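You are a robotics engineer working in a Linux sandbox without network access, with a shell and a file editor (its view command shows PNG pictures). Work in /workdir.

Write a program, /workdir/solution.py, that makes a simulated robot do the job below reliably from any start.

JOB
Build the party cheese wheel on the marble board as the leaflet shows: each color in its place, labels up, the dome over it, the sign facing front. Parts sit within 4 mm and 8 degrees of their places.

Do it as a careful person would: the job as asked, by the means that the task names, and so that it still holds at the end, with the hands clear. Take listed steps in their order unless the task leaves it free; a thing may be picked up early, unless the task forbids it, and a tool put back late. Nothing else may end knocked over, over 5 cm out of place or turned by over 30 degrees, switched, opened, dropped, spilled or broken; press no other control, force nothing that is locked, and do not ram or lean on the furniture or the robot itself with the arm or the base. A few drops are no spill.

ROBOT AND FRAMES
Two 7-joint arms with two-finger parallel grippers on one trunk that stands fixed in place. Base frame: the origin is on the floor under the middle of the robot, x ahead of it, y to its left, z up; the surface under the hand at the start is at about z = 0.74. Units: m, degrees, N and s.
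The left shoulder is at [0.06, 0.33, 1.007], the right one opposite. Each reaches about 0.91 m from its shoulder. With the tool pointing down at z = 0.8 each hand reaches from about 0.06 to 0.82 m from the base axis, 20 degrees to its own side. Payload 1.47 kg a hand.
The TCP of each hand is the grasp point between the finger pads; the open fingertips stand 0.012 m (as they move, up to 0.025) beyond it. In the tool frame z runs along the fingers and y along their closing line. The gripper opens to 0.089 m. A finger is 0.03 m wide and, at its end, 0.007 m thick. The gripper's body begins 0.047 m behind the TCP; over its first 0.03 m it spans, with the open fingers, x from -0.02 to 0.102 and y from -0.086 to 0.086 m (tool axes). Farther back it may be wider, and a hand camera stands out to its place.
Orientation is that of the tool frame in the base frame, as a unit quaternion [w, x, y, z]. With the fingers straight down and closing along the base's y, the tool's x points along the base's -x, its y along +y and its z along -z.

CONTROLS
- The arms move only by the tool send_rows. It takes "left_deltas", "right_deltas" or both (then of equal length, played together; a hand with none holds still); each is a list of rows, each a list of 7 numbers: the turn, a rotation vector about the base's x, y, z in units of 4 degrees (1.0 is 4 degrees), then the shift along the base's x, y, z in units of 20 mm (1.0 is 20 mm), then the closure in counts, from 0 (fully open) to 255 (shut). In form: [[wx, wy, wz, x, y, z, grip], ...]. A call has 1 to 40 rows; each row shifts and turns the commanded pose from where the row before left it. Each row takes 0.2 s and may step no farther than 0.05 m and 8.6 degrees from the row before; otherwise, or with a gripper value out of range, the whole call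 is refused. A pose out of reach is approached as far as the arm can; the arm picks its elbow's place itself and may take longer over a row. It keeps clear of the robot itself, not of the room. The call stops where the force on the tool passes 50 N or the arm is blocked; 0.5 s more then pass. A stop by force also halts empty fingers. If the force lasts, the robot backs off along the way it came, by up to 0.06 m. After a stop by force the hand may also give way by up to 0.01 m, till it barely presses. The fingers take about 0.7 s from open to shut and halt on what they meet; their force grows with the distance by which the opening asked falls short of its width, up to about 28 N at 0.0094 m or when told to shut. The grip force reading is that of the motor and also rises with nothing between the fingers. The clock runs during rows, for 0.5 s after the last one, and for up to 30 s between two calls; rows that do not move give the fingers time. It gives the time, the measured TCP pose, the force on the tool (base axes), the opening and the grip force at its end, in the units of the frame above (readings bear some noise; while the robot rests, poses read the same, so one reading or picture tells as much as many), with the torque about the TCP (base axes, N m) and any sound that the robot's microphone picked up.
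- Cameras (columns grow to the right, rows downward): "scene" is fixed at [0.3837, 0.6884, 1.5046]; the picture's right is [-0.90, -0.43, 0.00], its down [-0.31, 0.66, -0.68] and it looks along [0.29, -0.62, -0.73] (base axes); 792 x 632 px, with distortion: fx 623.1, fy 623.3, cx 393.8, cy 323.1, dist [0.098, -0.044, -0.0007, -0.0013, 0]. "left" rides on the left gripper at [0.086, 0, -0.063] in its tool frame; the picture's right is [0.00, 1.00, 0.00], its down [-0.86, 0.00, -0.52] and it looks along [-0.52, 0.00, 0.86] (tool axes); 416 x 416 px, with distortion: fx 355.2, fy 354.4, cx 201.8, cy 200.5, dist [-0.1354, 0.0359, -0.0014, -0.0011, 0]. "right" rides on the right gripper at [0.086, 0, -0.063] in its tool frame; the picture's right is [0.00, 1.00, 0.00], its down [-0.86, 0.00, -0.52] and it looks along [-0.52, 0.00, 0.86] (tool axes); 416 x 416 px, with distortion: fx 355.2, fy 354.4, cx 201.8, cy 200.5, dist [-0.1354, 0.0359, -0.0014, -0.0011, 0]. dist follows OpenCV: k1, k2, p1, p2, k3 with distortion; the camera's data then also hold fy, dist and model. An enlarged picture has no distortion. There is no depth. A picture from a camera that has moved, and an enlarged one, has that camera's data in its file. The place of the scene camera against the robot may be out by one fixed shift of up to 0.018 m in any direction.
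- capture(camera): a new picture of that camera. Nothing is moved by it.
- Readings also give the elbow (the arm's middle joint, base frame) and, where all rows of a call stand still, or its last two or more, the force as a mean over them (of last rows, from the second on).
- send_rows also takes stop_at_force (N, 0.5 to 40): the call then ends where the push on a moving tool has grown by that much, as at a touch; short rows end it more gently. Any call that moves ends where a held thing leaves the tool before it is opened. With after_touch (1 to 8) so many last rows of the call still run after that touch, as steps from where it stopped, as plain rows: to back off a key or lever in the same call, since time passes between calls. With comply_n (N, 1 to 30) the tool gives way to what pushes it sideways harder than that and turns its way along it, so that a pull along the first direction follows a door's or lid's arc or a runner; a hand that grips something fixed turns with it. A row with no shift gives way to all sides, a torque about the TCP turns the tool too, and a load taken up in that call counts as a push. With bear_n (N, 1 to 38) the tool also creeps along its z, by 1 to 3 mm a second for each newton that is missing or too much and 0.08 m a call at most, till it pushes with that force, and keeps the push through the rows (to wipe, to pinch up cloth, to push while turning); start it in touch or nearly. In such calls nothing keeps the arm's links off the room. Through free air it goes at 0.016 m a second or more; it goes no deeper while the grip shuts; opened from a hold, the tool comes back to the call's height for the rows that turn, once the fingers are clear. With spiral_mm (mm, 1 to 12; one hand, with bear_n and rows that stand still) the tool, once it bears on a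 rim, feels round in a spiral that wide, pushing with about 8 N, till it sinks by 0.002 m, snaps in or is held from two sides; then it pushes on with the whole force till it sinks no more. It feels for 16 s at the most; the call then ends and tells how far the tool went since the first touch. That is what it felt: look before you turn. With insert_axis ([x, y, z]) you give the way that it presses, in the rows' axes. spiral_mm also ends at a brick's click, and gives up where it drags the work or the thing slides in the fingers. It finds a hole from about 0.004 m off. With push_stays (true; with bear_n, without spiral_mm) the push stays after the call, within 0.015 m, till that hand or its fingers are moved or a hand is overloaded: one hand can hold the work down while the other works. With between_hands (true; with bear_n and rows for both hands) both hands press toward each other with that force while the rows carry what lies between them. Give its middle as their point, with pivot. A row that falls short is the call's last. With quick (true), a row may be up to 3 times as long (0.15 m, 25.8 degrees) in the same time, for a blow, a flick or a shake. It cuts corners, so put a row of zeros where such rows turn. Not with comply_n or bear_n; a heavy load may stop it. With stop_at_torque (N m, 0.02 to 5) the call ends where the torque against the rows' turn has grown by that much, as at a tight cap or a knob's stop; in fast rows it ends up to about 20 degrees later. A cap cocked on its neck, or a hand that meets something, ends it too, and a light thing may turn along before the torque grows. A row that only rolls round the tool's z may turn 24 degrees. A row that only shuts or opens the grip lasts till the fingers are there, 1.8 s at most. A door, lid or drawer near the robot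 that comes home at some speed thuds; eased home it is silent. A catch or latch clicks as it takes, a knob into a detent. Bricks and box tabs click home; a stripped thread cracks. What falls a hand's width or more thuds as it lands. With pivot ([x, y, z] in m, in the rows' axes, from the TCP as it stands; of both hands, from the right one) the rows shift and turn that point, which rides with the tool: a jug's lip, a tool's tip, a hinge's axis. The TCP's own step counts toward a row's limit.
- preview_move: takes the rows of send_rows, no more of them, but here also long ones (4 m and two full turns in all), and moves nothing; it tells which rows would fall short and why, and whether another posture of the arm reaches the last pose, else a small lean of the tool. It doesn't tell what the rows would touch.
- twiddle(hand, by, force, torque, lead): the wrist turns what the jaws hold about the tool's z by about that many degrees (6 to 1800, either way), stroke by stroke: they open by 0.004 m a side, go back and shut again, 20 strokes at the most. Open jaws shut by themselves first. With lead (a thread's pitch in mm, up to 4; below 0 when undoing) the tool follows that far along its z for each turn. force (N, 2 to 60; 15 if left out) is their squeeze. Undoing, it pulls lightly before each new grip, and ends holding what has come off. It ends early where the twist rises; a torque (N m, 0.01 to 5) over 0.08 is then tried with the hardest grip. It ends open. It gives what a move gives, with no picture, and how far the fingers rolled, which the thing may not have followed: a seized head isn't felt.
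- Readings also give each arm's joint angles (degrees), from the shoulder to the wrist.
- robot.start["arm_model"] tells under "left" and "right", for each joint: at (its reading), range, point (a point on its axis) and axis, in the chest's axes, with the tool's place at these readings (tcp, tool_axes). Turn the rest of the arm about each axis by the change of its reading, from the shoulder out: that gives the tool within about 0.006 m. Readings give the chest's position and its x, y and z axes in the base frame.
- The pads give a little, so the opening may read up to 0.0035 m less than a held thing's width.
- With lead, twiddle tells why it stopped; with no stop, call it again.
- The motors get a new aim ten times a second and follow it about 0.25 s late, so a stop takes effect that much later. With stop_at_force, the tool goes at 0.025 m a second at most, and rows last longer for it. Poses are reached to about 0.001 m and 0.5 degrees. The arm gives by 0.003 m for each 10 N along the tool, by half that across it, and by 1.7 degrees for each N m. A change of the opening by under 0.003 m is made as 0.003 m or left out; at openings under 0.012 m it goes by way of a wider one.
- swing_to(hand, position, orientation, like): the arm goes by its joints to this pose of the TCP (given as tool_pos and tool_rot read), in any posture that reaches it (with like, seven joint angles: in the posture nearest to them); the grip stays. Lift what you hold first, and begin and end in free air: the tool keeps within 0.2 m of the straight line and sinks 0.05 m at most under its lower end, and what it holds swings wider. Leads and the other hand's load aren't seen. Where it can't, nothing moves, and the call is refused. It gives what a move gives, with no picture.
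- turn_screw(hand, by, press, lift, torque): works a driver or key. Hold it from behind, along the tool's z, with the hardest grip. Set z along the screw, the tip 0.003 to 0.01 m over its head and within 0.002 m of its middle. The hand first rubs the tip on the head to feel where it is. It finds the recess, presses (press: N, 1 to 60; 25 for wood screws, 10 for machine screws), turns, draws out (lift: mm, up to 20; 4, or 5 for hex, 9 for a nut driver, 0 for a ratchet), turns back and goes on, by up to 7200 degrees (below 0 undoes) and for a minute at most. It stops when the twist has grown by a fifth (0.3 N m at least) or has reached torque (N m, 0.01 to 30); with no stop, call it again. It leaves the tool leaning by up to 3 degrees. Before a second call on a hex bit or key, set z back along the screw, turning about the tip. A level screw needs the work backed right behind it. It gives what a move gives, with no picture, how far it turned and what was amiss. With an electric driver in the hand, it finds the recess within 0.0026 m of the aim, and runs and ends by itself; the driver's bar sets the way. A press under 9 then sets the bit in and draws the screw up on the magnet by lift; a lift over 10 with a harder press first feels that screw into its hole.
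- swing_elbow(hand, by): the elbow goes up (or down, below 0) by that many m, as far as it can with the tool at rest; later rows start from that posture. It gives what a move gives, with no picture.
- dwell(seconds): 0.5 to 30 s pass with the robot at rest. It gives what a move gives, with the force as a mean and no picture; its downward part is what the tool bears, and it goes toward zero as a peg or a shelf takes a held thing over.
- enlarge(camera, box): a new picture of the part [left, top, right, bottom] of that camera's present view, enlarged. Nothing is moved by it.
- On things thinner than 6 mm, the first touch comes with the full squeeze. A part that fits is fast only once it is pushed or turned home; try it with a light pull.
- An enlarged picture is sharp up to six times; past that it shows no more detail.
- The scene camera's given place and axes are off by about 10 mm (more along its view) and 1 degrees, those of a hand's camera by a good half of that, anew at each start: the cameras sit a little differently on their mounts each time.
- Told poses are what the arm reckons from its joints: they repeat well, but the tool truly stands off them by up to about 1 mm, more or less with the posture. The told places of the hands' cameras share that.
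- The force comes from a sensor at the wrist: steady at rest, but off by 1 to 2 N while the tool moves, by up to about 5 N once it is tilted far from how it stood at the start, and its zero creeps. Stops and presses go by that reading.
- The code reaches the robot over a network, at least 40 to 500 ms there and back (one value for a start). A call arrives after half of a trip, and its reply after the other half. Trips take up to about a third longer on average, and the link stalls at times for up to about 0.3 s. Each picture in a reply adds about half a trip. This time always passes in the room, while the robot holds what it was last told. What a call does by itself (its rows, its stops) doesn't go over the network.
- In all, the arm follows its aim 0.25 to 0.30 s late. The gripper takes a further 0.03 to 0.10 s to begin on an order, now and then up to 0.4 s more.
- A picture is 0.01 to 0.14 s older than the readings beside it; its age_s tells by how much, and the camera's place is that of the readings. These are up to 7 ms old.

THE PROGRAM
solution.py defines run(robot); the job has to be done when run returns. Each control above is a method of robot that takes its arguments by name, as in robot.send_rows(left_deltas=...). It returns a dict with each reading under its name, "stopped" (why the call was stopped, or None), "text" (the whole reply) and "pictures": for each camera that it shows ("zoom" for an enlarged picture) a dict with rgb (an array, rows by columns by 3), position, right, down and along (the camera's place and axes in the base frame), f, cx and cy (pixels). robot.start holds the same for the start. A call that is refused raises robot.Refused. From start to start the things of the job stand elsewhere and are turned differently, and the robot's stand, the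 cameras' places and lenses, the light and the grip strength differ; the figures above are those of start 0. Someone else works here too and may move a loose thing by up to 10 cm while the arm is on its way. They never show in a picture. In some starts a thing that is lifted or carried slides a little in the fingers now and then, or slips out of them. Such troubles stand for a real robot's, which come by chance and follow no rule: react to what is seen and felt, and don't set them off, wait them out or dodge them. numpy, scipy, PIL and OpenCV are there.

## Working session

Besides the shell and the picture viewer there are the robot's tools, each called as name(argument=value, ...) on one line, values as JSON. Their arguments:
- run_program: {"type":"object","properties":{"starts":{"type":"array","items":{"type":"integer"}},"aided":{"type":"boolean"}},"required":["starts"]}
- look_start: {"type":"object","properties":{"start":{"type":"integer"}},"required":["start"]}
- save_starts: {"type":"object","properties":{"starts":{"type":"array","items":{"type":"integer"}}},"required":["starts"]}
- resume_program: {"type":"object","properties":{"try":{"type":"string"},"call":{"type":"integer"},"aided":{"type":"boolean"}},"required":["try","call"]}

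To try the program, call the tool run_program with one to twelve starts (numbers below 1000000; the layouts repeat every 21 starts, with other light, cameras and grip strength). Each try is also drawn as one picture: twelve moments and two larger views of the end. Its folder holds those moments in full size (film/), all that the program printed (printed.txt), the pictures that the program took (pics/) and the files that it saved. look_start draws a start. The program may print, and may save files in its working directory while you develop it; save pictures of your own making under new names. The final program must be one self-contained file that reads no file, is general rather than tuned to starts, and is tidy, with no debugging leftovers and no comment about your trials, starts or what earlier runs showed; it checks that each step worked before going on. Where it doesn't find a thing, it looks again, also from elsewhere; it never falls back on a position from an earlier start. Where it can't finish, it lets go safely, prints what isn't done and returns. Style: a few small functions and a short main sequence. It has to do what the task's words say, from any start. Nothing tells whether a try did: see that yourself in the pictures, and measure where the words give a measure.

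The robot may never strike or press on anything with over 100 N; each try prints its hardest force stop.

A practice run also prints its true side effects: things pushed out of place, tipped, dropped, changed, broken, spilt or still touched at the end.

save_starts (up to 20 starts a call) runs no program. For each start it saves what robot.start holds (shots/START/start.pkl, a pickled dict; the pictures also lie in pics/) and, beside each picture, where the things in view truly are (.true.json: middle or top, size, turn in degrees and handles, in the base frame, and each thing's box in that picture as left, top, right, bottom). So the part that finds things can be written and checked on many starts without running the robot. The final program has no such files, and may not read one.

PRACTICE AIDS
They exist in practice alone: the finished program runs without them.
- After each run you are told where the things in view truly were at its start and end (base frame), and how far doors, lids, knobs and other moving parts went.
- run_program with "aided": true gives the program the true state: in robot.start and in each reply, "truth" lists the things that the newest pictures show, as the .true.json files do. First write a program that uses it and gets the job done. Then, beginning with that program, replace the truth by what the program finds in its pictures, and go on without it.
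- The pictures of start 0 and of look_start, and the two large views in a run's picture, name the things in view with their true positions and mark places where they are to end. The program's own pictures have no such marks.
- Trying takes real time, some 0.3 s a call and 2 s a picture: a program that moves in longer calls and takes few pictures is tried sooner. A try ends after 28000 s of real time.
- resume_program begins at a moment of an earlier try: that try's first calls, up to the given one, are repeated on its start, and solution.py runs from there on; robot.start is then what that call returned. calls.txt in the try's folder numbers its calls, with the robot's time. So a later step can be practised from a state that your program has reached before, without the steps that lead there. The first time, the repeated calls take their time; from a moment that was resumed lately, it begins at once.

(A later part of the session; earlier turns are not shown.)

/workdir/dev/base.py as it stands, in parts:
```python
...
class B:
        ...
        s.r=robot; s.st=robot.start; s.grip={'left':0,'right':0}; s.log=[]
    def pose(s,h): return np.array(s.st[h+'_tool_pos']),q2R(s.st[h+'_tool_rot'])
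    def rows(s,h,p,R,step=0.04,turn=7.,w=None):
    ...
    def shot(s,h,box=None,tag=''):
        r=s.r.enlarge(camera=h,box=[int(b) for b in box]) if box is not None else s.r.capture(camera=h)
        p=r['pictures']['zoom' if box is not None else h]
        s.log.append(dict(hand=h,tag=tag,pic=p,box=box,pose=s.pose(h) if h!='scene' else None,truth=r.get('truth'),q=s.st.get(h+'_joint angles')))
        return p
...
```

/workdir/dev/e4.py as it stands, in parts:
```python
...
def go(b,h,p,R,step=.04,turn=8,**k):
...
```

View /workdir/dev/m1.png

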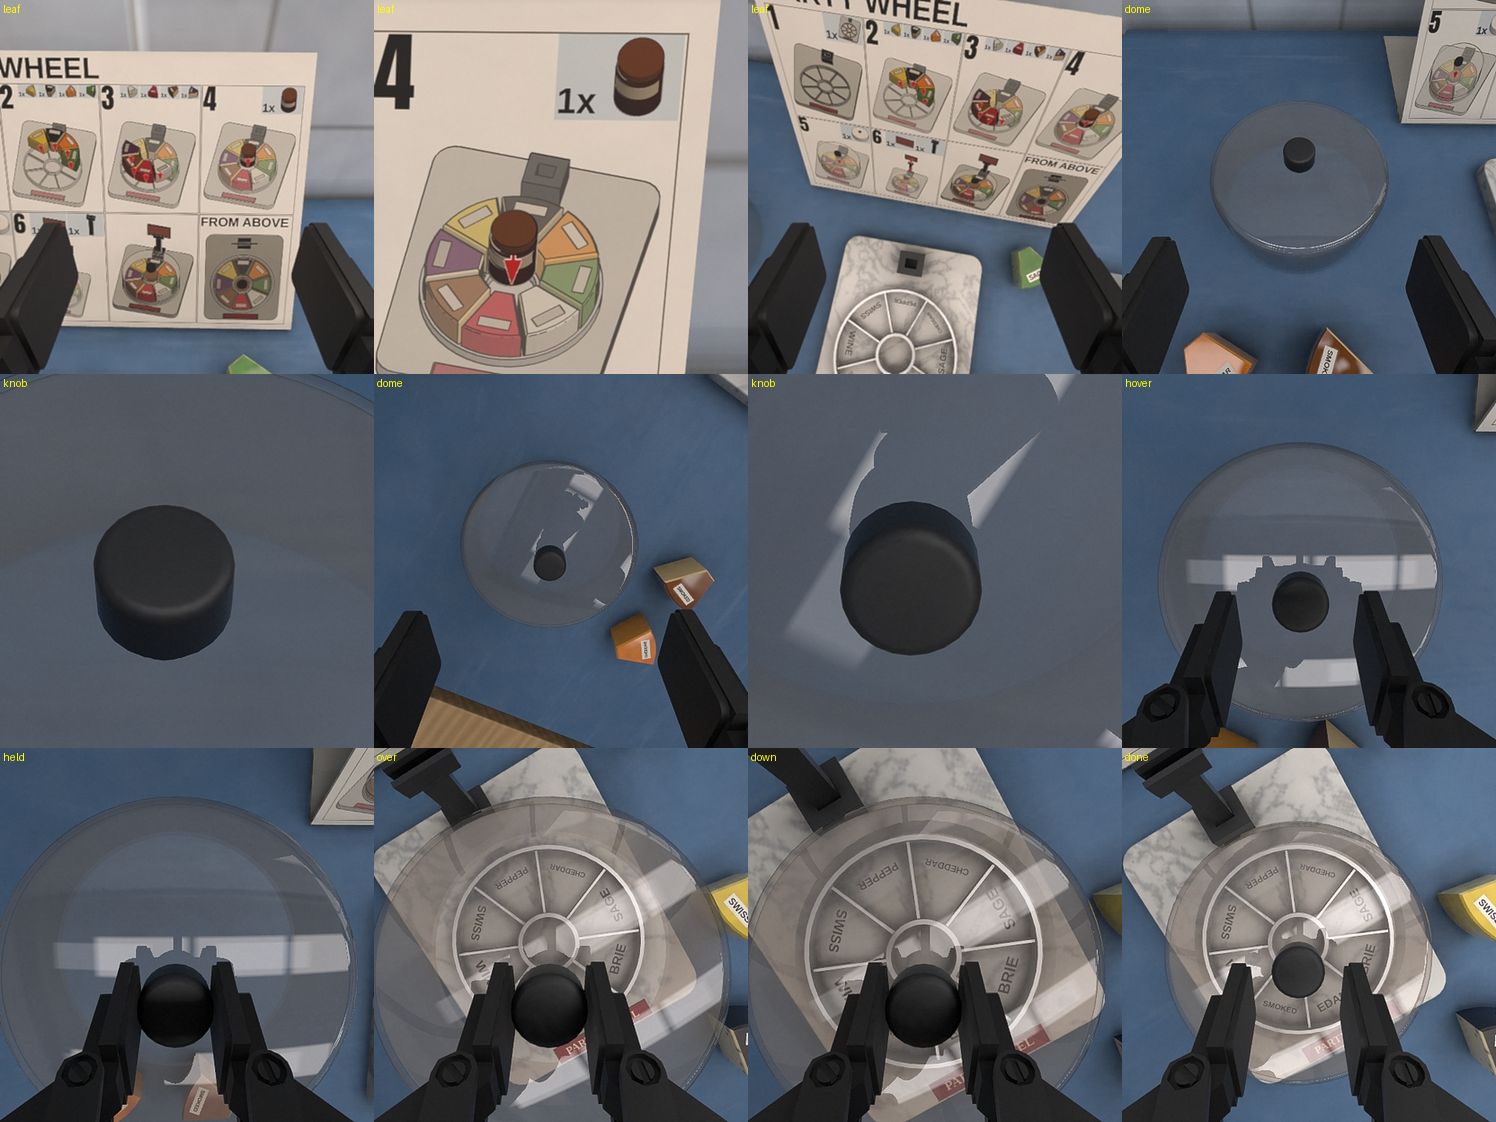

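```bash
mkdir -p /workdir/src; cd /workdir/src; cat > 1_geometry.py <<'E'
"""Build the party cheese wheel on the marble board, in the order of the leaflet.

Every thing is known by its shape. The hand cameras are calibrated on the board, the shapes are
found in their pictures, and each part is looked at again before it is gripped, while it is held
and after it is let go. Poses are 4 x 4 matrices in the base frame; units are m and degrees.
"""
import itertools
from dataclasses import dataclass, field

import cv2
import numpy as np
from numpy.linalg import inv, norm
from scipy.optimize import least_squares, linear_sum_assignment
from scipy.spatial import ConvexHull
from scipy.spatial.transform import Rotation

TABLE = 0.74
UP = np.array([0.0, 0.0, 1.0])


class Trouble(Exception):
    """A step did not work out, and has to be looked at anew."""


# ---------------------------------------------------------------- poses

def frame(shift=(0, 0, 0), turn=(0, 0, 0)):
    pose = np.eye(4)
    pose[:3, :3] = Rotation.from_rotvec(np.asarray(turn, float), degrees=True).as_matrix()
    pose[:3, 3] = shift
    return pose


def level(x=0.0, y=0.0, z=0.0, yaw=0.0):
    c, s = np.cos(np.radians(yaw)), np.sin(np.radians(yaw))
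    return np.array([[c, -s, 0, x], [s, c, 0, y], [0, 0, 1, z], [0, 0, 0, 1.0]])


def moved(pose, shift):
    return level(*shift) @ pose


def apply(pose, points):
    return points @ pose[:3, :3].T + pose[:3, 3]


def turn_between(a, b):
    """The rotation vector, in base axes, that turns pose a into pose b."""
    return Rotation.from_matrix(b[:3, :3] @ a[:3, :3].T).as_rotvec(degrees=True)


def gap(a, b):
    return norm(b[:3, 3] - a[:3, 3]), norm(turn_between(a, b))


def heading(pose):
    return np.degrees(np.arctan2(-pose[0, 1], pose[1, 1]))


def wrap(angle):
    return (angle + 180) % 360 - 180


def unit(vectors):
    return vectors / np.maximum(norm(vectors, axis=-1, keepdims=True), 1e-12)


# ---------------------------------------------------------------- shapes

def box(xs, ys, zs):
    return np.array(list(itertools.product(xs, ys, zs)), float)


def flat(outline, z):
    return np.column_stack([outline, np.full(len(outline), z)])


def rectangle(x, y, length, width, z):
    return flat([x, y] + np.array([[-1, -1], [1, -1], [1, 1], [-1, 1], [-1, -1]]) * [length / 2, width / 2], z)


def arc(radius, z, half=180.0, steps=32):
    angles = np.radians(np.linspace(-half, half, steps + 1))
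    return flat(radius * np.column_stack([np.cos(angles), np.sin(angles)]), z)


def lathe(*profile):
    return np.vstack([arc(radius, z)[1:] for radius, z in profile])


def hull_edges(corners):
    """The edges of a convex solid: both ends, and the normals of the two faces that meet there."""
    hull = ConvexHull(corners)
    normals = hull.equations[:, :3]
    for i, others in enumerate(hull.neighbors):
        for k, j in enumerate(others):
            if j > i and normals[i] @ normals[j] < 0.9995:
                yield *corners[np.delete(hull.simplices[i], k)], normals[i], normals[j]


def hull_planes(corners):
    return np.unique(ConvexHull(corners).equations.round(6), axis=0)


def sample_edges(edges, pitch):
    """Points along the edges, and the index of the edge that each lies on."""
    counts = [max(1, round(norm(edge[1] - edge[0]) / pitch)) for edge in edges]
    points = [a + np.outer((np.arange(n) + 0.5) / n, b - a) for (a, b, *_), n in zip(edges, counts)]
    return np.vstack(points), np.repeat(np.arange(len(edges)), counts)


class Shape:
    """Convex solids with lines marked on their tops; 'unseen' solids count for collisions only."""

    def __init__(self, solids, marks=(), unseen=(), pitch=0.003):
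        edges = [edge for solid in solids for edge in hull_edges(solid)]
        lines = [(a, b, UP, UP) for mark in marks for a, b in zip(mark, mark[1:])]
        self.points, index = sample_edges(edges + lines, pitch)
        table = np.array(edges + lines)[index]
        self.tangents = unit(table[:, 1] - table[:, 0])
        self.normals = table[:, 2:]
        self.sharp = (index >= len(edges)) | ((table[:, 2] * table[:, 3]).sum(1) < 0.87)
        self.opaque = [hull_planes(solid) for solid in solids]
        self.bulk = self.opaque + [hull_planes(solid) for solid in unseen]
        self.corners = np.vstack([*solids, *unseen])
        skin = np.vstack([self.corners, sample_edges(edges, 0.008)[0]])
        self.skin = skin[np.unique((skin / 0.004).round(), axis=0, return_index=True)[1]]
        seen = np.vstack(solids)
        self.middle = (seen.min(0) + seen.max(0)) / 2
        self.girth = np.sort(np.ptp(seen, axis=0))[0]
        self.radius = norm(seen - self.middle, axis=1).max()
        self.span = norm(self.corners - self.middle, axis=1).max()

    def distance(self, pose, points):
        """How far the points are from the shape, at the least; below zero inside it."""
        local = apply(inv(pose), points)
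        far = norm(local - self.middle, axis=1) - self.span
        near = far < 0.05
        if near.any():
            far[near] = np.min([(local[near] @ p[:, :3].T + p[:, 3]).max(1) for p in self.bulk], axis=0)
        return far


def wedge_ring(z, inset=0.0):
    rind = arc(0.080 - inset, z, np.degrees(np.arcsin((0.0287 - 1.3 * inset) / (0.080 - inset))), 6)
    return np.vstack([rind, box([0.028 + inset], np.array([-1, 1]) * (0.0095 - 0.67 * inset), [z])]) - [0.054, 0, 0]


def board_shape():
    """The board's origin lies under the middle of the wheel, with x toward the socket."""
    rounded = np.vstack([apply(level(0.0192 + 0.11 * x, 0.085 * y, 0, np.degrees(np.arctan2(y, x))), arc(0.02, z, 45, 4))
                         for x, y, z in box([-1, 1], [-1, 1], [0, 0.02])])
    spokes = [apply(level(yaw=22.5 + 45 * k), box([0.031, 0.078], [y], [0.029])) for k in range(8) for y in (-0.001, 0.001)]
    rings = [arc(0.0858, 0.032, steps=64), arc(0.0823, 0.032, steps=64), arc(0.0271, 0.028), arc(0.0244, 0.028)]
    return Shape([rounded, box([0.1075, 0.1395], [-0.018, 0.018], [0.02, 0.046])],
                 [rectangle(0.1235, 0, 0.0125, 0.0165, 0.046), rectangle(-0.1003, 0, 0.016, 0.1008, 0.0203), *spokes, *rings],
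                 [lathe((0.086, 0.02), (0.086, 0.032))], pitch=0.005)


BOARD = board_shape()
LEAFLET = Shape([np.vstack([box([x], [-0.21, 0.21], [z]) for x, z in ((0, 0), (0.153, 0.265), (0.155, 0.264), (0.003, 0))])],
                unseen=[box([0.1, 0.195], [-0.21, 0.21], [0, 0.1])], pitch=0.01)
WEDGE = Shape([np.vstack([wedge_ring(0), wedge_ring(0.0397), wedge_ring(0.042, 0.0016)])],
              [rectangle(0.0118, 0, 0.0112, 0.0303, 0.0422)])
JAR = Shape([lathe((0.022, 0), (0.022, 0.0625), (0.021, 0.0635))])
DOME = Shape([lathe((0.013, 0.091), (0.015, 0.093), (0.015, 0.106), (0.014, 0.108), (0.012, 0.109))],
             unseen=[lathe((0.0895, 0), (0.0895, 0.081))])
POST = Shape([box([-0.006, 0.006], [-0.008, 0.008], [0, 0.1]), box([-0.006, 0.006], [-0.016, 0.016], [0.1, 0.1155])],
             [box([x], [-0.016, 0.016], [0.1157]) for x in (-0.0031, 0.0031)])
SIGN = Shape([box([-0.0015, 0.0015], [-0.035, 0.035], [0, 0.058])])
BLOCK = Shape([box([-0.028, 0.028], [-0.07, 0.07], [0, 0.022])], [rectangle(0, 0.046, 0.014, 0.018, 0.0222)], pitch=0.005)
SIGN_IN_BLOCK = level(0.0006, -0.024, 0.010)
SIGN_IN_POST = level(z=0.104)
E
cat > 2_vision.py <<'E'


# ---------------------------------------------------------------- pictures

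# How far a fit may shift (m) and turn (degrees) a shape along and about x, y and z.
ON_TABLE = (0.02, 0.02, 0.0007, 0.1, 0.1, 20)
ANY_WAY = (0.01, 0.01, 0.01, 5, 5, 10)
NEARLY = (0.002, 0.002, 0.001, 0.3, 0.3, 0.5)
IN_HAND = (0.005, 0.0008, 0.005, 1, 8, 1.5)


def hidden(points, eye, solids, swell):
    """Which points the solids, grown by swell, hide from the eye."""
    result = np.zeros(len(points), bool)
    for planes in solids:
        height = points @ planes[:, :3].T + planes[:, 3] - swell
        slope = (eye - points) @ planes[:, :3].T
        crossing = -height / np.where(np.abs(slope) < 1e-12, 1e-12, slope)
        result |= np.where(slope < 0, crossing, 0).max(1).clip(0) < np.where(slope >= 0, crossing, 1).min(1).clip(max=1)
    return result


class View:
    """An undistorted picture, the true place of its camera, and what is known to block its sight."""

    def __init__(self, picture, mount, screens):
        axes = np.column_stack([picture["right"], picture["down"], picture["along"]])
        self.told = frame(picture["position"], Rotation.from_matrix(axes).as_rotvec(degrees=True))
        self.pose = self.told @ mount
        self.eye = self.pose[:3, 3]
        self.f, self.centre = picture["f"], np.array([picture["cx"], picture["cy"]])
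        self.rgb = cv2.GaussianBlur(picture["rgb"].astype(np.float32), (0, 0), 0.8)
        self.size = np.array(self.rgb.shape[1::-1])
        self.screens = list(screens)
        self.tone = np.sqrt(self.rgb / max(self.rgb.mean(), 40.0) + 0.03)
        self.edges = self._edge_map()
        self.solid = self._not_table()

    def _edge_map(self):
        """Edge strength from 0 to 1, with twice the edge's direction as its phase."""
        tone = cv2.GaussianBlur(self.tone, (0, 0), 0.7)
        slope = (cv2.Sobel(tone, cv2.CV_32F, 1, 0) + 1j * cv2.Sobel(tone, cv2.CV_32F, 0, 1)) / 8
        doubled = (slope ** 2).sum(2)
        return doubled / (np.abs(doubled) + 0.012 ** 2)

    def _not_table(self):
        """From 0 on the blue table top to 1 on everything else."""
        red, green, blue = np.moveaxis(self.rgb + 4, 2, 0)
        blueness = np.minimum((green - red) / (green + red), (blue - green) / (blue + green))
        table = (blueness > 0.05) & (green > 35)
        if table.mean() < 0.02:
            return np.ones_like(green)
        pale = (0.7 - blueness / np.median(blueness[table])) / 0.3
        dark = (0.65 - green / np.median(green[table])) / 0.15
        return np.maximum(pale, dark).clip(0, 1)

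    def project(self, points):
        local = (points - self.eye) @ self.pose[:3, :3]
        return self.f * local[..., :2] / np.maximum(local[..., 2:], 1e-3) + self.centre

    def ground(self, pixels, z):
        rays = flat((pixels - self.centre) / self.f, 1) @ self.pose[:3, :3].T
        return self.eye + rays * (z - self.eye[2]) / np.minimum(rays[:, 2:], -0.05)

    def metres_per_pixel(self, points):
        return np.maximum((points - self.eye) @ self.pose[:3, 2], 0.01) / self.f

    def sees(self, points):
        pixels = self.project(points)
        seen = ((pixels > 2) & (pixels < self.size - 3)).all(1)
        for shape, pose in self.screens:
            eye, local = apply(inv(pose), self.eye), apply(inv(pose), points)
            near = seen & (norm(np.cross(unit(local - eye), shape.middle - eye), axis=1) < shape.radius + 0.002)
            if near.any():
                seen[near] = ~hidden(local[near], eye, shape.opaque, 0.0008)
        return seen

    def at(self, image, pixels):
        x, y = np.moveaxis(np.clip(pixels + 0.5, 0, self.size - 1).astype(int), -1, 0)
        return image[y, x]

    def outline(self, shape, pose):
        """The shape's edge points in sight: places, pixels, outward normals, which of them lie on
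        its silhouette, and what share they are of those that face the camera."""
        eye = apply(inv(pose), self.eye)
        facing = np.einsum("nkj,nj->nk", shape.normals, eye - shape.points) > 0
        rim = facing[:, 0] != facing[:, 1]
        index = np.flatnonzero(rim | (facing[:, 0] & shape.sharp))
        index = index[~hidden(shape.points[index], eye, shape.opaque, -1e-4)]
        seen = self.sees(apply(pose, shape.points[index]))
        index = index[seen]
        points = apply(pose, shape.points[index])
        pixels = self.project(points)
        along = unit(self.project(points + 1e-4 * shape.tangents[index] @ pose[:3, :3].T) - pixels)
        outward = self.project(points + 1e-4 * shape.normals[index].sum(1) @ pose[:3, :3].T) - pixels
        normals = along[:, ::-1] * [1, -1]
        normals[(normals * outward).sum(1) < 0] *= -1
        return points, pixels, normals, rim[index], seen.sum() / max(len(seen), 1)

    def seek_edges(self, pixels, normals, window):
        """For each pixel, how far along its normal the likeliest edge lies, and how clear it is."""
        steps = np.arange(-np.ceil(window) - 1, np.ceil(window) + 1.1, 0.5)
        profile = 0
        for side in (-1.2, 0, 1.2):
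            line = (pixels + side * normals[:, ::-1] * [1, -1])[:, None] + steps[:, None] * normals[:, None]
            profile += cv2.remap(self.tone, line.astype(np.float32), None, cv2.INTER_LINEAR, borderMode=cv2.BORDER_REPLICATE) / 3
        slope = norm(profile[:, 2:] - profile[:, :-2], axis=2)
        before, here, after, steps = slope[:, :-2], slope[:, 1:-1], slope[:, 2:], steps[2:-2]
        merit = ((here >= before) & (here > after)) * np.sqrt(here) * np.exp(-(steps / window) ** 2)
        best = np.arange(len(pixels)), merit.argmax(1)
        fine = (before - after)[best] / np.minimum((before - 2 * here + after)[best], -1e-9) / 4
        return steps[best[1]] + fine.clip(-0.5, 0.5), (merit[best] > 0) * (here[best] / 0.02).clip(0, 1) ** 2


def rate(view, shape, pose, on_table=False, shifts=np.zeros((1, 2))):
    """How well the picture shows the shape there, up to 1, for each shift in pixels."""
    points, pixels, normals, rim, share = view.outline(shape, pose)
    if len(points) < 12 or share < (0.7 if on_table else 0.25):
        return np.zeros(len(shifts))
    places = pixels + shifts[:, None]
    score = (view.at(view.edges, places) * (normals @ [1, -1j]) ** 2).real.mean(1)
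    if on_table:
        step = normals[rim] * np.maximum(0.0014 / view.metres_per_pixel(points[rim]), 1.5)[:, None]
        contrast = view.at(view.solid, places[:, rim] - step) - view.at(view.solid, places[:, rim] + 2 * step)
        score = (score + contrast.mean(1)) / 2
    return score


def fit(views, shape, pose, slack, window=0.005, axes=np.eye(4)):
    """Move the shape, as far as the slack about the given axes allows, till its edges lie on those seen."""
    pivot = moved(axes, apply(pose, shape.middle) - axes[:3, 3])
    scale = np.r_[slack[:3], np.radians(slack[3:])]
    total = np.zeros(6)
    for reach in np.geomspace(window, 0.0008, 6):
        rows = []
        for view in views:
            points, pixels, normals, _, _ = view.outline(shape, pose)
            if len(points) < 12:
                continue
            size = view.metres_per_pixel(points)
            offsets, clear = view.seek_edges(pixels, normals, max(2.0, reach / size.mean()))
            ray = -(normals * (pixels - view.centre)).sum(1) / view.f
            push = np.column_stack([normals, ray]) @ view.pose[:3, :3].T @ pivot[:3, :3]
            noise = np.maximum(max(reach / 4, 0.0002), 0.4 * size)
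            rows.append(np.column_stack([push / noise[:, None], np.cross(apply(inv(pivot), points), push) / noise[:, None],
                                         offsets * size / noise, clear * min(1, 40 / len(points))]))
        if not rows:
            break
        jacobian, errors, trust = np.split(np.vstack(rows), [6, 7], axis=1)
        jacobian, step = jacobian * scale, np.zeros(6)
        for _ in range(6):
            weights = trust[:, 0] / (1 + (errors[:, 0] - jacobian @ step) ** 2 / 2)
            step = np.linalg.solve(jacobian.T * weights @ jacobian + np.eye(6), jacobian.T @ (weights * errors[:, 0]) - total)
        total += step
        pose = pivot @ frame(step[:3] * scale[:3], step[3:] * slack[3:]) @ inv(pivot) @ pose
    return pose


def search(view, shape, poses, reach, slack=ON_TABLE, on_table=True):
    """The best fit, and its score, of the shape at any of the poses, shifted level by up to reach."""
    middle = apply(poses[0], shape.middle)
    grid = flat(box(*[np.linspace(-reach, reach, 19)] * 2, [0])[:, :2], 0)
    shifts = view.project(middle + grid) - view.project(middle)
    scores = np.array([rate(view, shape, pose, on_table, shifts) for pose in poses])
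    fits = [fit([view], shape, moved(poses[k], grid[scores[k].argmax()]), slack, max(0.004, reach / 5))
            for k in np.argsort(-scores.max(1))[:3]]
    return max(((rate(view, shape, pose, on_table)[0], pose) for pose in fits), key=lambda found: found[0])


def spun(shape, rest, point, count):
    """The shape in a resting pose, with its middle over the point, turned every way."""
    middle = apply(rest, shape.middle)
    return [level(*point[:2], 0, yaw) @ moved(rest, [-middle[0], -middle[1], 0]) for yaw in np.arange(count) * 360 / count]


def blobs(view):
    """The pixels in the middle of whatever stands on the table, thickest first, with their thickness."""
    count, labels, stats, _ = cv2.connectedComponentsWithStats((view.solid < 0.5).astype(np.uint8))
    large = [k for k in range(1, count) if stats[k, cv2.CC_STAT_AREA] > 0.02 * labels.size]
    if not large:
        return
    top = np.zeros(labels.shape, np.uint8)
    cv2.fillConvexPoly(top, cv2.convexHull(cv2.findNonZero(np.isin(labels, large).astype(np.uint8))), 1)
    depth = cv2.distanceTransform(np.pad(top & (view.solid >= 0.5), 1), cv2.DIST_L2, 5)[1:-1, 1:-1]
    ridge = np.where(depth >= cv2.dilate(depth, np.ones((3, 3))) - 0.5, depth, 0)
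    while ridge.max() > 1.5:
        pixel = np.array(np.unravel_index(ridge.argmax(), ridge.shape)[::-1])
        size = view.metres_per_pixel(view.ground(pixel[None], TABLE + 0.03))[0]
        yield pixel, 2 * ridge.max() * size
        cv2.circle(ridge, pixel.tolist(), int(max(0.018 / size, 0.8 * ridge.max())), 0, -1)


def colours(view, pose, points):
    """The colours at those of a thing's points that are in sight."""
    points = apply(pose, points)
    return view.at(view.rgb, view.project(points[view.sees(points)]))
E
cat > 3_arm.py <<'E'


# ---------------------------------------------------------------- arms

DOWN = frame(turn=(0, 180, 0))
CAMERA = frame((0.086, 0, -0.063), (0, -31.2, 0)) @ level(yaw=90)
SHOULDER = {"left": np.array([0.06, 0.33, 1.007]), "right": np.array([0.06, -0.33, 1.007])}
UPPER_ARM, FOREARM, WRIST_OFFSET, TOOL_LENGTH = 0.2977, 0.3512, 0.076, 0.247
REACH = 0.638
OPEN = 0.089


def fingertip(opening):
    """How far the fingertips stand beyond the TCP."""
    return np.interp(opening, [0, 0.03, 0.051, 0.061, OPEN], [0.0246, 0.025, 0.0228, 0.0207, 0.012])


class Gripper:
    """The hand at one opening: the shape that its camera sees, and points with the room they need."""
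    made = {}

    def __init__(self, opening):
        half, tip = opening / 2, fingertip(opening)
        pad = np.vstack([box([-0.015, 0.015], [half, half + 0.007], [tip - 0.04, tip - 0.003]),
                         box([-0.012, 0.012], [half, half + 0.007], [tip])])
        back = box([-0.011, 0.011], [half + 0.002, half + 0.0135], [tip - 0.048, tip - 0.01])
        link = np.vstack([box([-0.016, 0.016], [half, half + 0.02], [tip - 0.04]), box([-0.016, 0.016], [0.01], [-0.06]),
                          box([-0.012, 0.012], [0.052 + 0.77 * half], [-0.053 - 0.35 * half])])
        fingers = [solid * [1, side, 1] for solid in (pad, back, link) for side in (1, -1)]
        body = [box([-0.024, 0.024], [-0.052, 0.052], [-0.15, -0.05]), box([0.066, 0.106], [-0.016, 0.016], [-0.11, -0.062]),
                box([-0.056, -0.024], [-0.02, 0.02], [-0.128, -0.088]), box([-0.04, 0.04], [-0.04, 0.04], [-0.29, -0.15])]
        self.shape = Shape(fingers, pitch=0.02)
        parts = [(fingers[:4], 0.004, 0.0), (fingers[4:], 0.012, 0.003), (body, 0.012, 0.01)]
        points = [sample_edges([e for solid in solids for e in hull_edges(solid)], pitch)[0] for solids, pitch, _ in parts]
        self.points = np.vstack(points)
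        self.room = np.repeat([room for _, _, room in parts], [len(p) for p in points])

    @classmethod
    def at(cls, opening):
        key = int(round(1000 * min(max(opening, 0), OPEN)))
        if key not in cls.made:
            cls.made[key] = cls(key / 1000)
        return cls.made[key]


def wrist(hand, poses):
    """Where tool poses put the wrist, from the shoulder, and how far they twist the last joint."""
    x, z = poses[..., :3, 0], poses[..., :3, 2]
    flange = poses[..., :3, 3] - TOOL_LENGTH * z - SHOULDER[hand]
    out = unit(flange - (flange * z).sum(-1, keepdims=True) * z)
    return flange - WRIST_OFFSET * out, np.degrees(np.arctan2((np.cross(out, x) * z).sum(-1), (out * x).sum(-1)))


def strain(hand, poses):
    """How awkward tool poses are for an arm; infinite where it should not go."""
    place, twist = wrist(hand, poses)
    stretch, across = norm(place, axis=-1), norm(place[..., :2], axis=-1)
    able = (stretch < REACH) & (across > 0.15) & (place[..., 0] > 0.03) & (np.abs(twist) < 160) & (poses[..., 2, 2] < -0.4)
    cost = ((stretch - 0.57).clip(0) / 0.05) ** 2 + ((np.abs(twist) - 120).clip(0) / 30) ** 2 + ((0.25 - across).clip(0) / 0.08) ** 2
    return np.where(able, cost, np.inf)


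def elbow_up(hand, pose):
    """Joint angles near those that reach the pose with the elbow on top."""
    place, twist = wrist(hand, pose)
    stretch, across = min(norm(place), UPPER_ARM + FOREARM - 1e-4), norm(place[:2])
    upper, lower = (np.degrees(np.arccos((a * a + stretch ** 2 - b * b) / (2 * a * stretch)))
                    for a, b in ((UPPER_ARM, FOREARM), (FOREARM, UPPER_ARM)))
    shoulder, elbow = np.degrees(np.arctan2(across, place[2])) - upper - 10.2, upper + lower + 22.9
    pitch = np.degrees(np.arctan2(pose[:2, 2] @ place[:2] / across, pose[2, 2])) % 360
    side = 1 if hand == "right" else -1
    return [side * np.degrees(np.arctan2(place[1], place[0])), shoulder, 0, elbow, 0, pitch - shoulder - elbow, side * twist]


def drawn_in(hand, pose):
    """The pose, shifted level by as little as brings it comfortably into reach."""
    for _ in range(40):
        place, _ = wrist(hand, pose)
        sign = int(norm(place[:2]) < 0.14) - int(norm(place) > REACH)
        if not sign:
            break
        pose = moved(pose, 0.005 * sign * unit(place * [1, 1, 0]))
    return pose


def line(hand, start, end):
    """Poses on the way from start to end, turning the way round that the wrist allows."""
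    yaw = wrap(heading(end) - heading(start))
    tilt = turn_between(start, level(yaw=-yaw) @ end)
    ways = []
    for spin in (yaw, yaw - np.copysign(360, yaw)):
        count = int(max(gap(start, end)[0] / 0.015, np.hypot(spin, norm(tilt)) / 7)) + 1
        way = [level(*(start[:3, 3] + t * (end - start)[:3, 3]), spin * t) @ frame(turn=tilt * t) @ moved(start, -start[:3, 3])
               for t in np.linspace(0, 1, count + 1)]
        if np.abs(np.diff(wrist(hand, np.array(way))[1])).max() < 180:
            return way[1:]
        ways.append(way[1:])
    return ways[0]


class Arm:
    """One arm, its gripper and its camera."""

    def __init__(self, robot, hand):
        self.robot, self.hand, self.state = robot, hand, robot.start
        self.closure = 0.0
        self.mount = np.eye(4)
        self.home = level(0.42, 1.4 * SHOULDER[hand][1], 1.06, 180) @ DOWN

    @property
    def pose(self):
        w, x, y, z = self.state[self.hand + "_tool_rot"]
        return frame(self.state[self.hand + "_tool_pos"], Rotation.from_quat([x, y, z, w]).as_rotvec(degrees=True))

    @property
    def opening(self):
        return self.state[self.hand + "_width"]

    def send(self, steps, **options):
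        """Play steps of (turn, shift); tell whether they ran to their end."""
        rows = [[*map(float, np.r_[turn] / 4), *map(float, np.r_[shift] / 0.02), self.closure] for turn, shift in steps]
        self.state = self.robot.send_rows(**{self.hand + "_deltas": rows}, **options)
        return not self.state["stopped"]

    def rest(self, rows=2, **options):
        return self.send([(np.zeros(3), np.zeros(3))] * rows, **options)

    def set_opening(self, opening):
        self.closure = float(np.clip(255 * (1 - opening / OPEN), 0, 255))
        self.rest(1)

    def shift_to(self, pose, step=0.012, **options):
        """A short, straight move; tell whether it ran to its end."""
        start = self.pose
        distance, angle = gap(start, pose)
        count = min(int(max(distance / step, angle / 6)) + 1, 38)
        piece = turn_between(start, pose) / count, (pose - start)[:3, 3] / count
        return self.send([piece] * count + [(np.zeros(3), np.zeros(3))] * 2, **options)

    def swing(self, pose):
        x, y, z, w = Rotation.from_matrix(pose[:3, :3]).as_quat().tolist()
        self.state = self.robot.swing_to(hand=self.hand, position=pose[:3, 3].tolist(), orientation=[w, x, y, z],
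                                         like=[float(angle) for angle in elbow_up(self.hand, pose)])
        return not self.state["stopped"]

    def follow(self, legs):
        """Go along lists of poses, in swings so short that they keep to them."""
        for leg in legs:
            for piece in np.array_split(np.array(leg), -(-len(leg) // 8)):
                try:
                    arrived = self.swing(piece[-1])
                except self.robot.Refused:
                    arrived = self.shift_to(piece[-1], 0.03)
                if not arrived:
                    raise Trouble("the arm was stopped on its way")
        self.rest()

    def picture(self, target=None, radius=0.0):
        """What the camera sees, enlarged to the given radius round a target if there is one."""
        left = top = 0.0
        side = 416.0
        if target is not None:
            local = apply(inv(self.pose @ CAMERA @ self.mount), target)
            lens = self.robot.start["pictures"][self.hand]
            ray, depth = local[:2] / max(local[2], 0.03), max(local[2], 0.03)
            middle = lens["f"] * ray / (1 - lens["dist"][0] * ray @ ray) + [lens["cx"], lens["cy"]]
            side = np.clip(2 * lens["f"] * radius / depth, 70, 416)
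            left, top = np.clip(middle - side / 2, 0, 416 - side)
        reply = self.robot.enlarge(camera=self.hand, box=[int(v) for v in (left, top, left + side, top + side)])
        return View(reply["pictures"]["zoom"], self.mount, [(Gripper.at(self.opening).shape, self.pose)])


def viewpoints(hand, target, distance, roll=0.0, bearing=0.0, slants=range(0, 60, 8)):
    """Tool poses whose camera faces the target from ever more aslant, as far as they are in reach."""
    x, y = (target - SHOULDER[hand])[:2]
    for slant in slants:
        aim = level(*target, np.degrees(np.arctan2(y, x)) + bearing) @ frame(turn=(0, -slant, 0)) @ level(yaw=180 + roll)
        pose = aim @ DOWN @ level(z=-distance, yaw=90) @ inv(CAMERA)
        if strain(hand, pose) < 1.5:
            yield pose
E
python3 - <<'E'
exec(open('1_geometry.py').read()+open('2_vision.py').read()+open('3_arm.py').read())
print(CAMERA.round(3))
for n in 'BOARD LEAFLET WEDGE JAR DOME POST SIGN BLOCK'.split():
    s=globals()[n]; print(n,len(s.points),len(s.skin),[len(p) for p in s.bulk],s.girth,s.radius)
print(len(Gripper.at(.06).points))
for h in ('left','right'):
  for b in ([.648,.005,.76],[.598,-.145,.76],[.598,.055,.76]):
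    for d,r in ((.3,0),(.33,100),(.33,-100),(.24,30),(.33,150),(.33,-150)):
        v=list(viewpoints(h,np.array(b),d,r)); print(h,b[:2],d,r,len(v), (v[0][:3,3].round(2),np.round(elbow_up(h,v[0]))) if v else None)
E
```

```text
[[ 0.    -0.855 -0.518  0.086]
 [ 1.     0.     0.     0.   ]
 [ 0.    -0.518  0.855 -0.063]
 [ 0.     0.     0.     1.   ]]
BOARD 1050 424 [22, 6, 34] 0.046 0.16052860459511592
LEAFLET 294 310 [6, 6] 0.155 0.26012016453939124
WEDGE 332 113 [28] 0.042 0.0411355441563257
JAR 800 340 [66] 0.044 0.03862722485501644
DOME 384 208 [130, 34] 0.018000000000000002 0.016552945357246853
POST 270 108 [6, 6] 0.012 0.060225098588545294
SIGN 172 36 [6] 0.003 0.04547801666739657
BLOCK 186 120 [6] 0.022 0.07619055059520177
678
left [0.648, 0.005] 0.3 0 5 (array([0.61, 0.02, 0.96]), array([ 29.,  13.,   0., 114.,   0.,  21.,  -0.]))
left [0.648, 0.005] 0.33 100 7 (array([ 0.61, -0.02,  0.99]), array([ 45.,  42.,   0.,  59.,   0.,  87., 106.]))
left [0.648, 0.005] 0.33 -100 7 (array([0.65, 0.05, 0.99]), array([  13.,   42.,    0.,   59.,    0.,   87., -106.]))
left [0.648, 0.005] 0.24 30 5 (array([0.61, 0.  , 0.9 ]), array([ 37.,  22.,   0., 111.,   0.,  22.,  39.]))
left [0.648, 0.005] 0.33 150 0 None
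left [0.648, 0.005] 0.33 -150 0 None
left [0.598, -0.145] 0.3 0 5 (array([ 0.57, -0.12,  0.96]), array([ 41.,  21.,   0., 102.,   0.,  25.,  -0.]))
left [0.598, -0.145] 0.33 100 6 (array([ 0.53, -0.14,  0.98]), array([ 57.,  37.,   0.,  69.,   0.,  74., 111.]))
left [0.598, -0.145] 0.33 -100 6 (array([ 0.58, -0.08,  0.98]), array([  26.,   37.,    0.,   69.,    0.,   74., -111.]))
left [0.598, -0.145] 0.24 30 5 (array([ 0.56, -0.14,  0.9 ]), array([49., 30.,  0., 98.,  0., 26., 39.]))
left [0.598, -0.145] 0.33 150 0 None
left [0.598, -0.145] 0.33 -150 0 None
left [0.598, 0.055] 0.3 0 5 (array([0.56, 0.07, 0.96]), array([ 27.,   1.,   0., 129.,   0.,  18.,  -0.]))
left [0.598, 0.055] 0.33 100 8 (array([0.59, 0.02, 0.99]), array([ 44.,  41.,   0.,  59.,   0.,  95., 103.]))
left [0.598, 0.055] 0.33 -100 8 (array([0.62, 0.09, 0.99]), array([  11.,   41.,    0.,   59.,    0.,   95., -103.]))
left [0.598, 0.055] 0.24 30 5 (array([0.56, 0.05, 0.9 ]), array([ 37.,  11.,   0., 127.,   0.,  17.,  40.]))
left [0.598, 0.055] 0.33 150 1 (array([0.53, 0.06, 0.99]), array([ 37.,  18.,   0.,  91.,   0.,  77., 155.]))
left [0.598, 0.055] 0.33 -150 1 (array([0.55, 0.1 , 0.99]), array([  17.,   18.,    0.,   91.,    0.,   77., -155.]))
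right [0.648, 0.005] 0.3 0 5 (array([ 0.61, -0.02,  0.96]), array([ 30.,  14.,   0., 113.,   0.,  22.,   0.]))
right [0.648, 0.005] 0.33 100 7 (array([ 0.65, -0.04,  0.99]), array([  14.,   44.,    0.,   56.,    0.,   88., -106.]))
right [0.648, 0.005] 0.33 -100 7 (array([0.61, 0.03, 0.99]), array([ 45.,  44.,   0.,  56.,   0.,  88., 106.]))
right [0.648, 0.005] 0.24 30 5 (array([ 0.63, -0.03,  0.9 ]), array([ 21.,  23.,   0., 109.,   0.,  22., -39.]))
right [0.648, 0.005] 0.33 150 0 None
right [0.648, 0.005] 0.33 -150 0 None
right [0.598, -0.145] 0.3 0 5 (array([ 0.56, -0.16,  0.96]), array([ 19.,  -5.,   0., 137.,   0.,  17.,   0.]))
right [0.598, -0.145] 0.33 100 7 (array([ 0.62, -0.18,  0.99]), array([   1.,   31.,    0.,   74.,    0.,   90., -103.]))
right [0.598, -0.145] 0.33 -100 7 (array([ 0.59, -0.1 ,  0.99]), array([ 36.,  31.,   0.,  74.,   0.,  90., 103.]))
right [0.598, -0.145] 0.24 30 5 (array([ 0.57, -0.18,  0.9 ]), array([  8.,   5.,   0., 134.,   0.,  16., -41.]))
right [0.598, -0.145] 0.33 150 2 (array([ 0.58, -0.17,  0.99]), array([  10.,   24.,    0.,   80.,    0.,   89., -153.]))
right [0.598, -0.145] 0.33 -150 2 (array([ 0.56, -0.14,  0.99]), array([ 28.,  24.,   0.,  80.,   0.,  89., 153.]))
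right [0.598, 0.055] 0.3 0 5 (array([0.56, 0.03, 0.96]), array([ 36.,  12.,   0., 116.,   0.,  21.,   0.]))
right [0.598, 0.055] 0.33 100 7 (array([0.6 , 0.01, 0.99]), array([  19.,   39.,    0.,   64.,    0.,   85., -107.]))
right [0.598, 0.055] 0.33 -100 7 (array([0.55, 0.07, 0.99]), array([ 52.,  39.,   0.,  64.,   0.,  85., 107.]))
right [0.598, 0.055] 0.24 30 5 (array([0.58, 0.02, 0.9 ]), array([ 27.,  20.,   0., 113.,   0.,  21., -40.]))
right [0.598, 0.055] 0.33 150 0 None
right [0.598, 0.055] 0.33 -150 0 None
```

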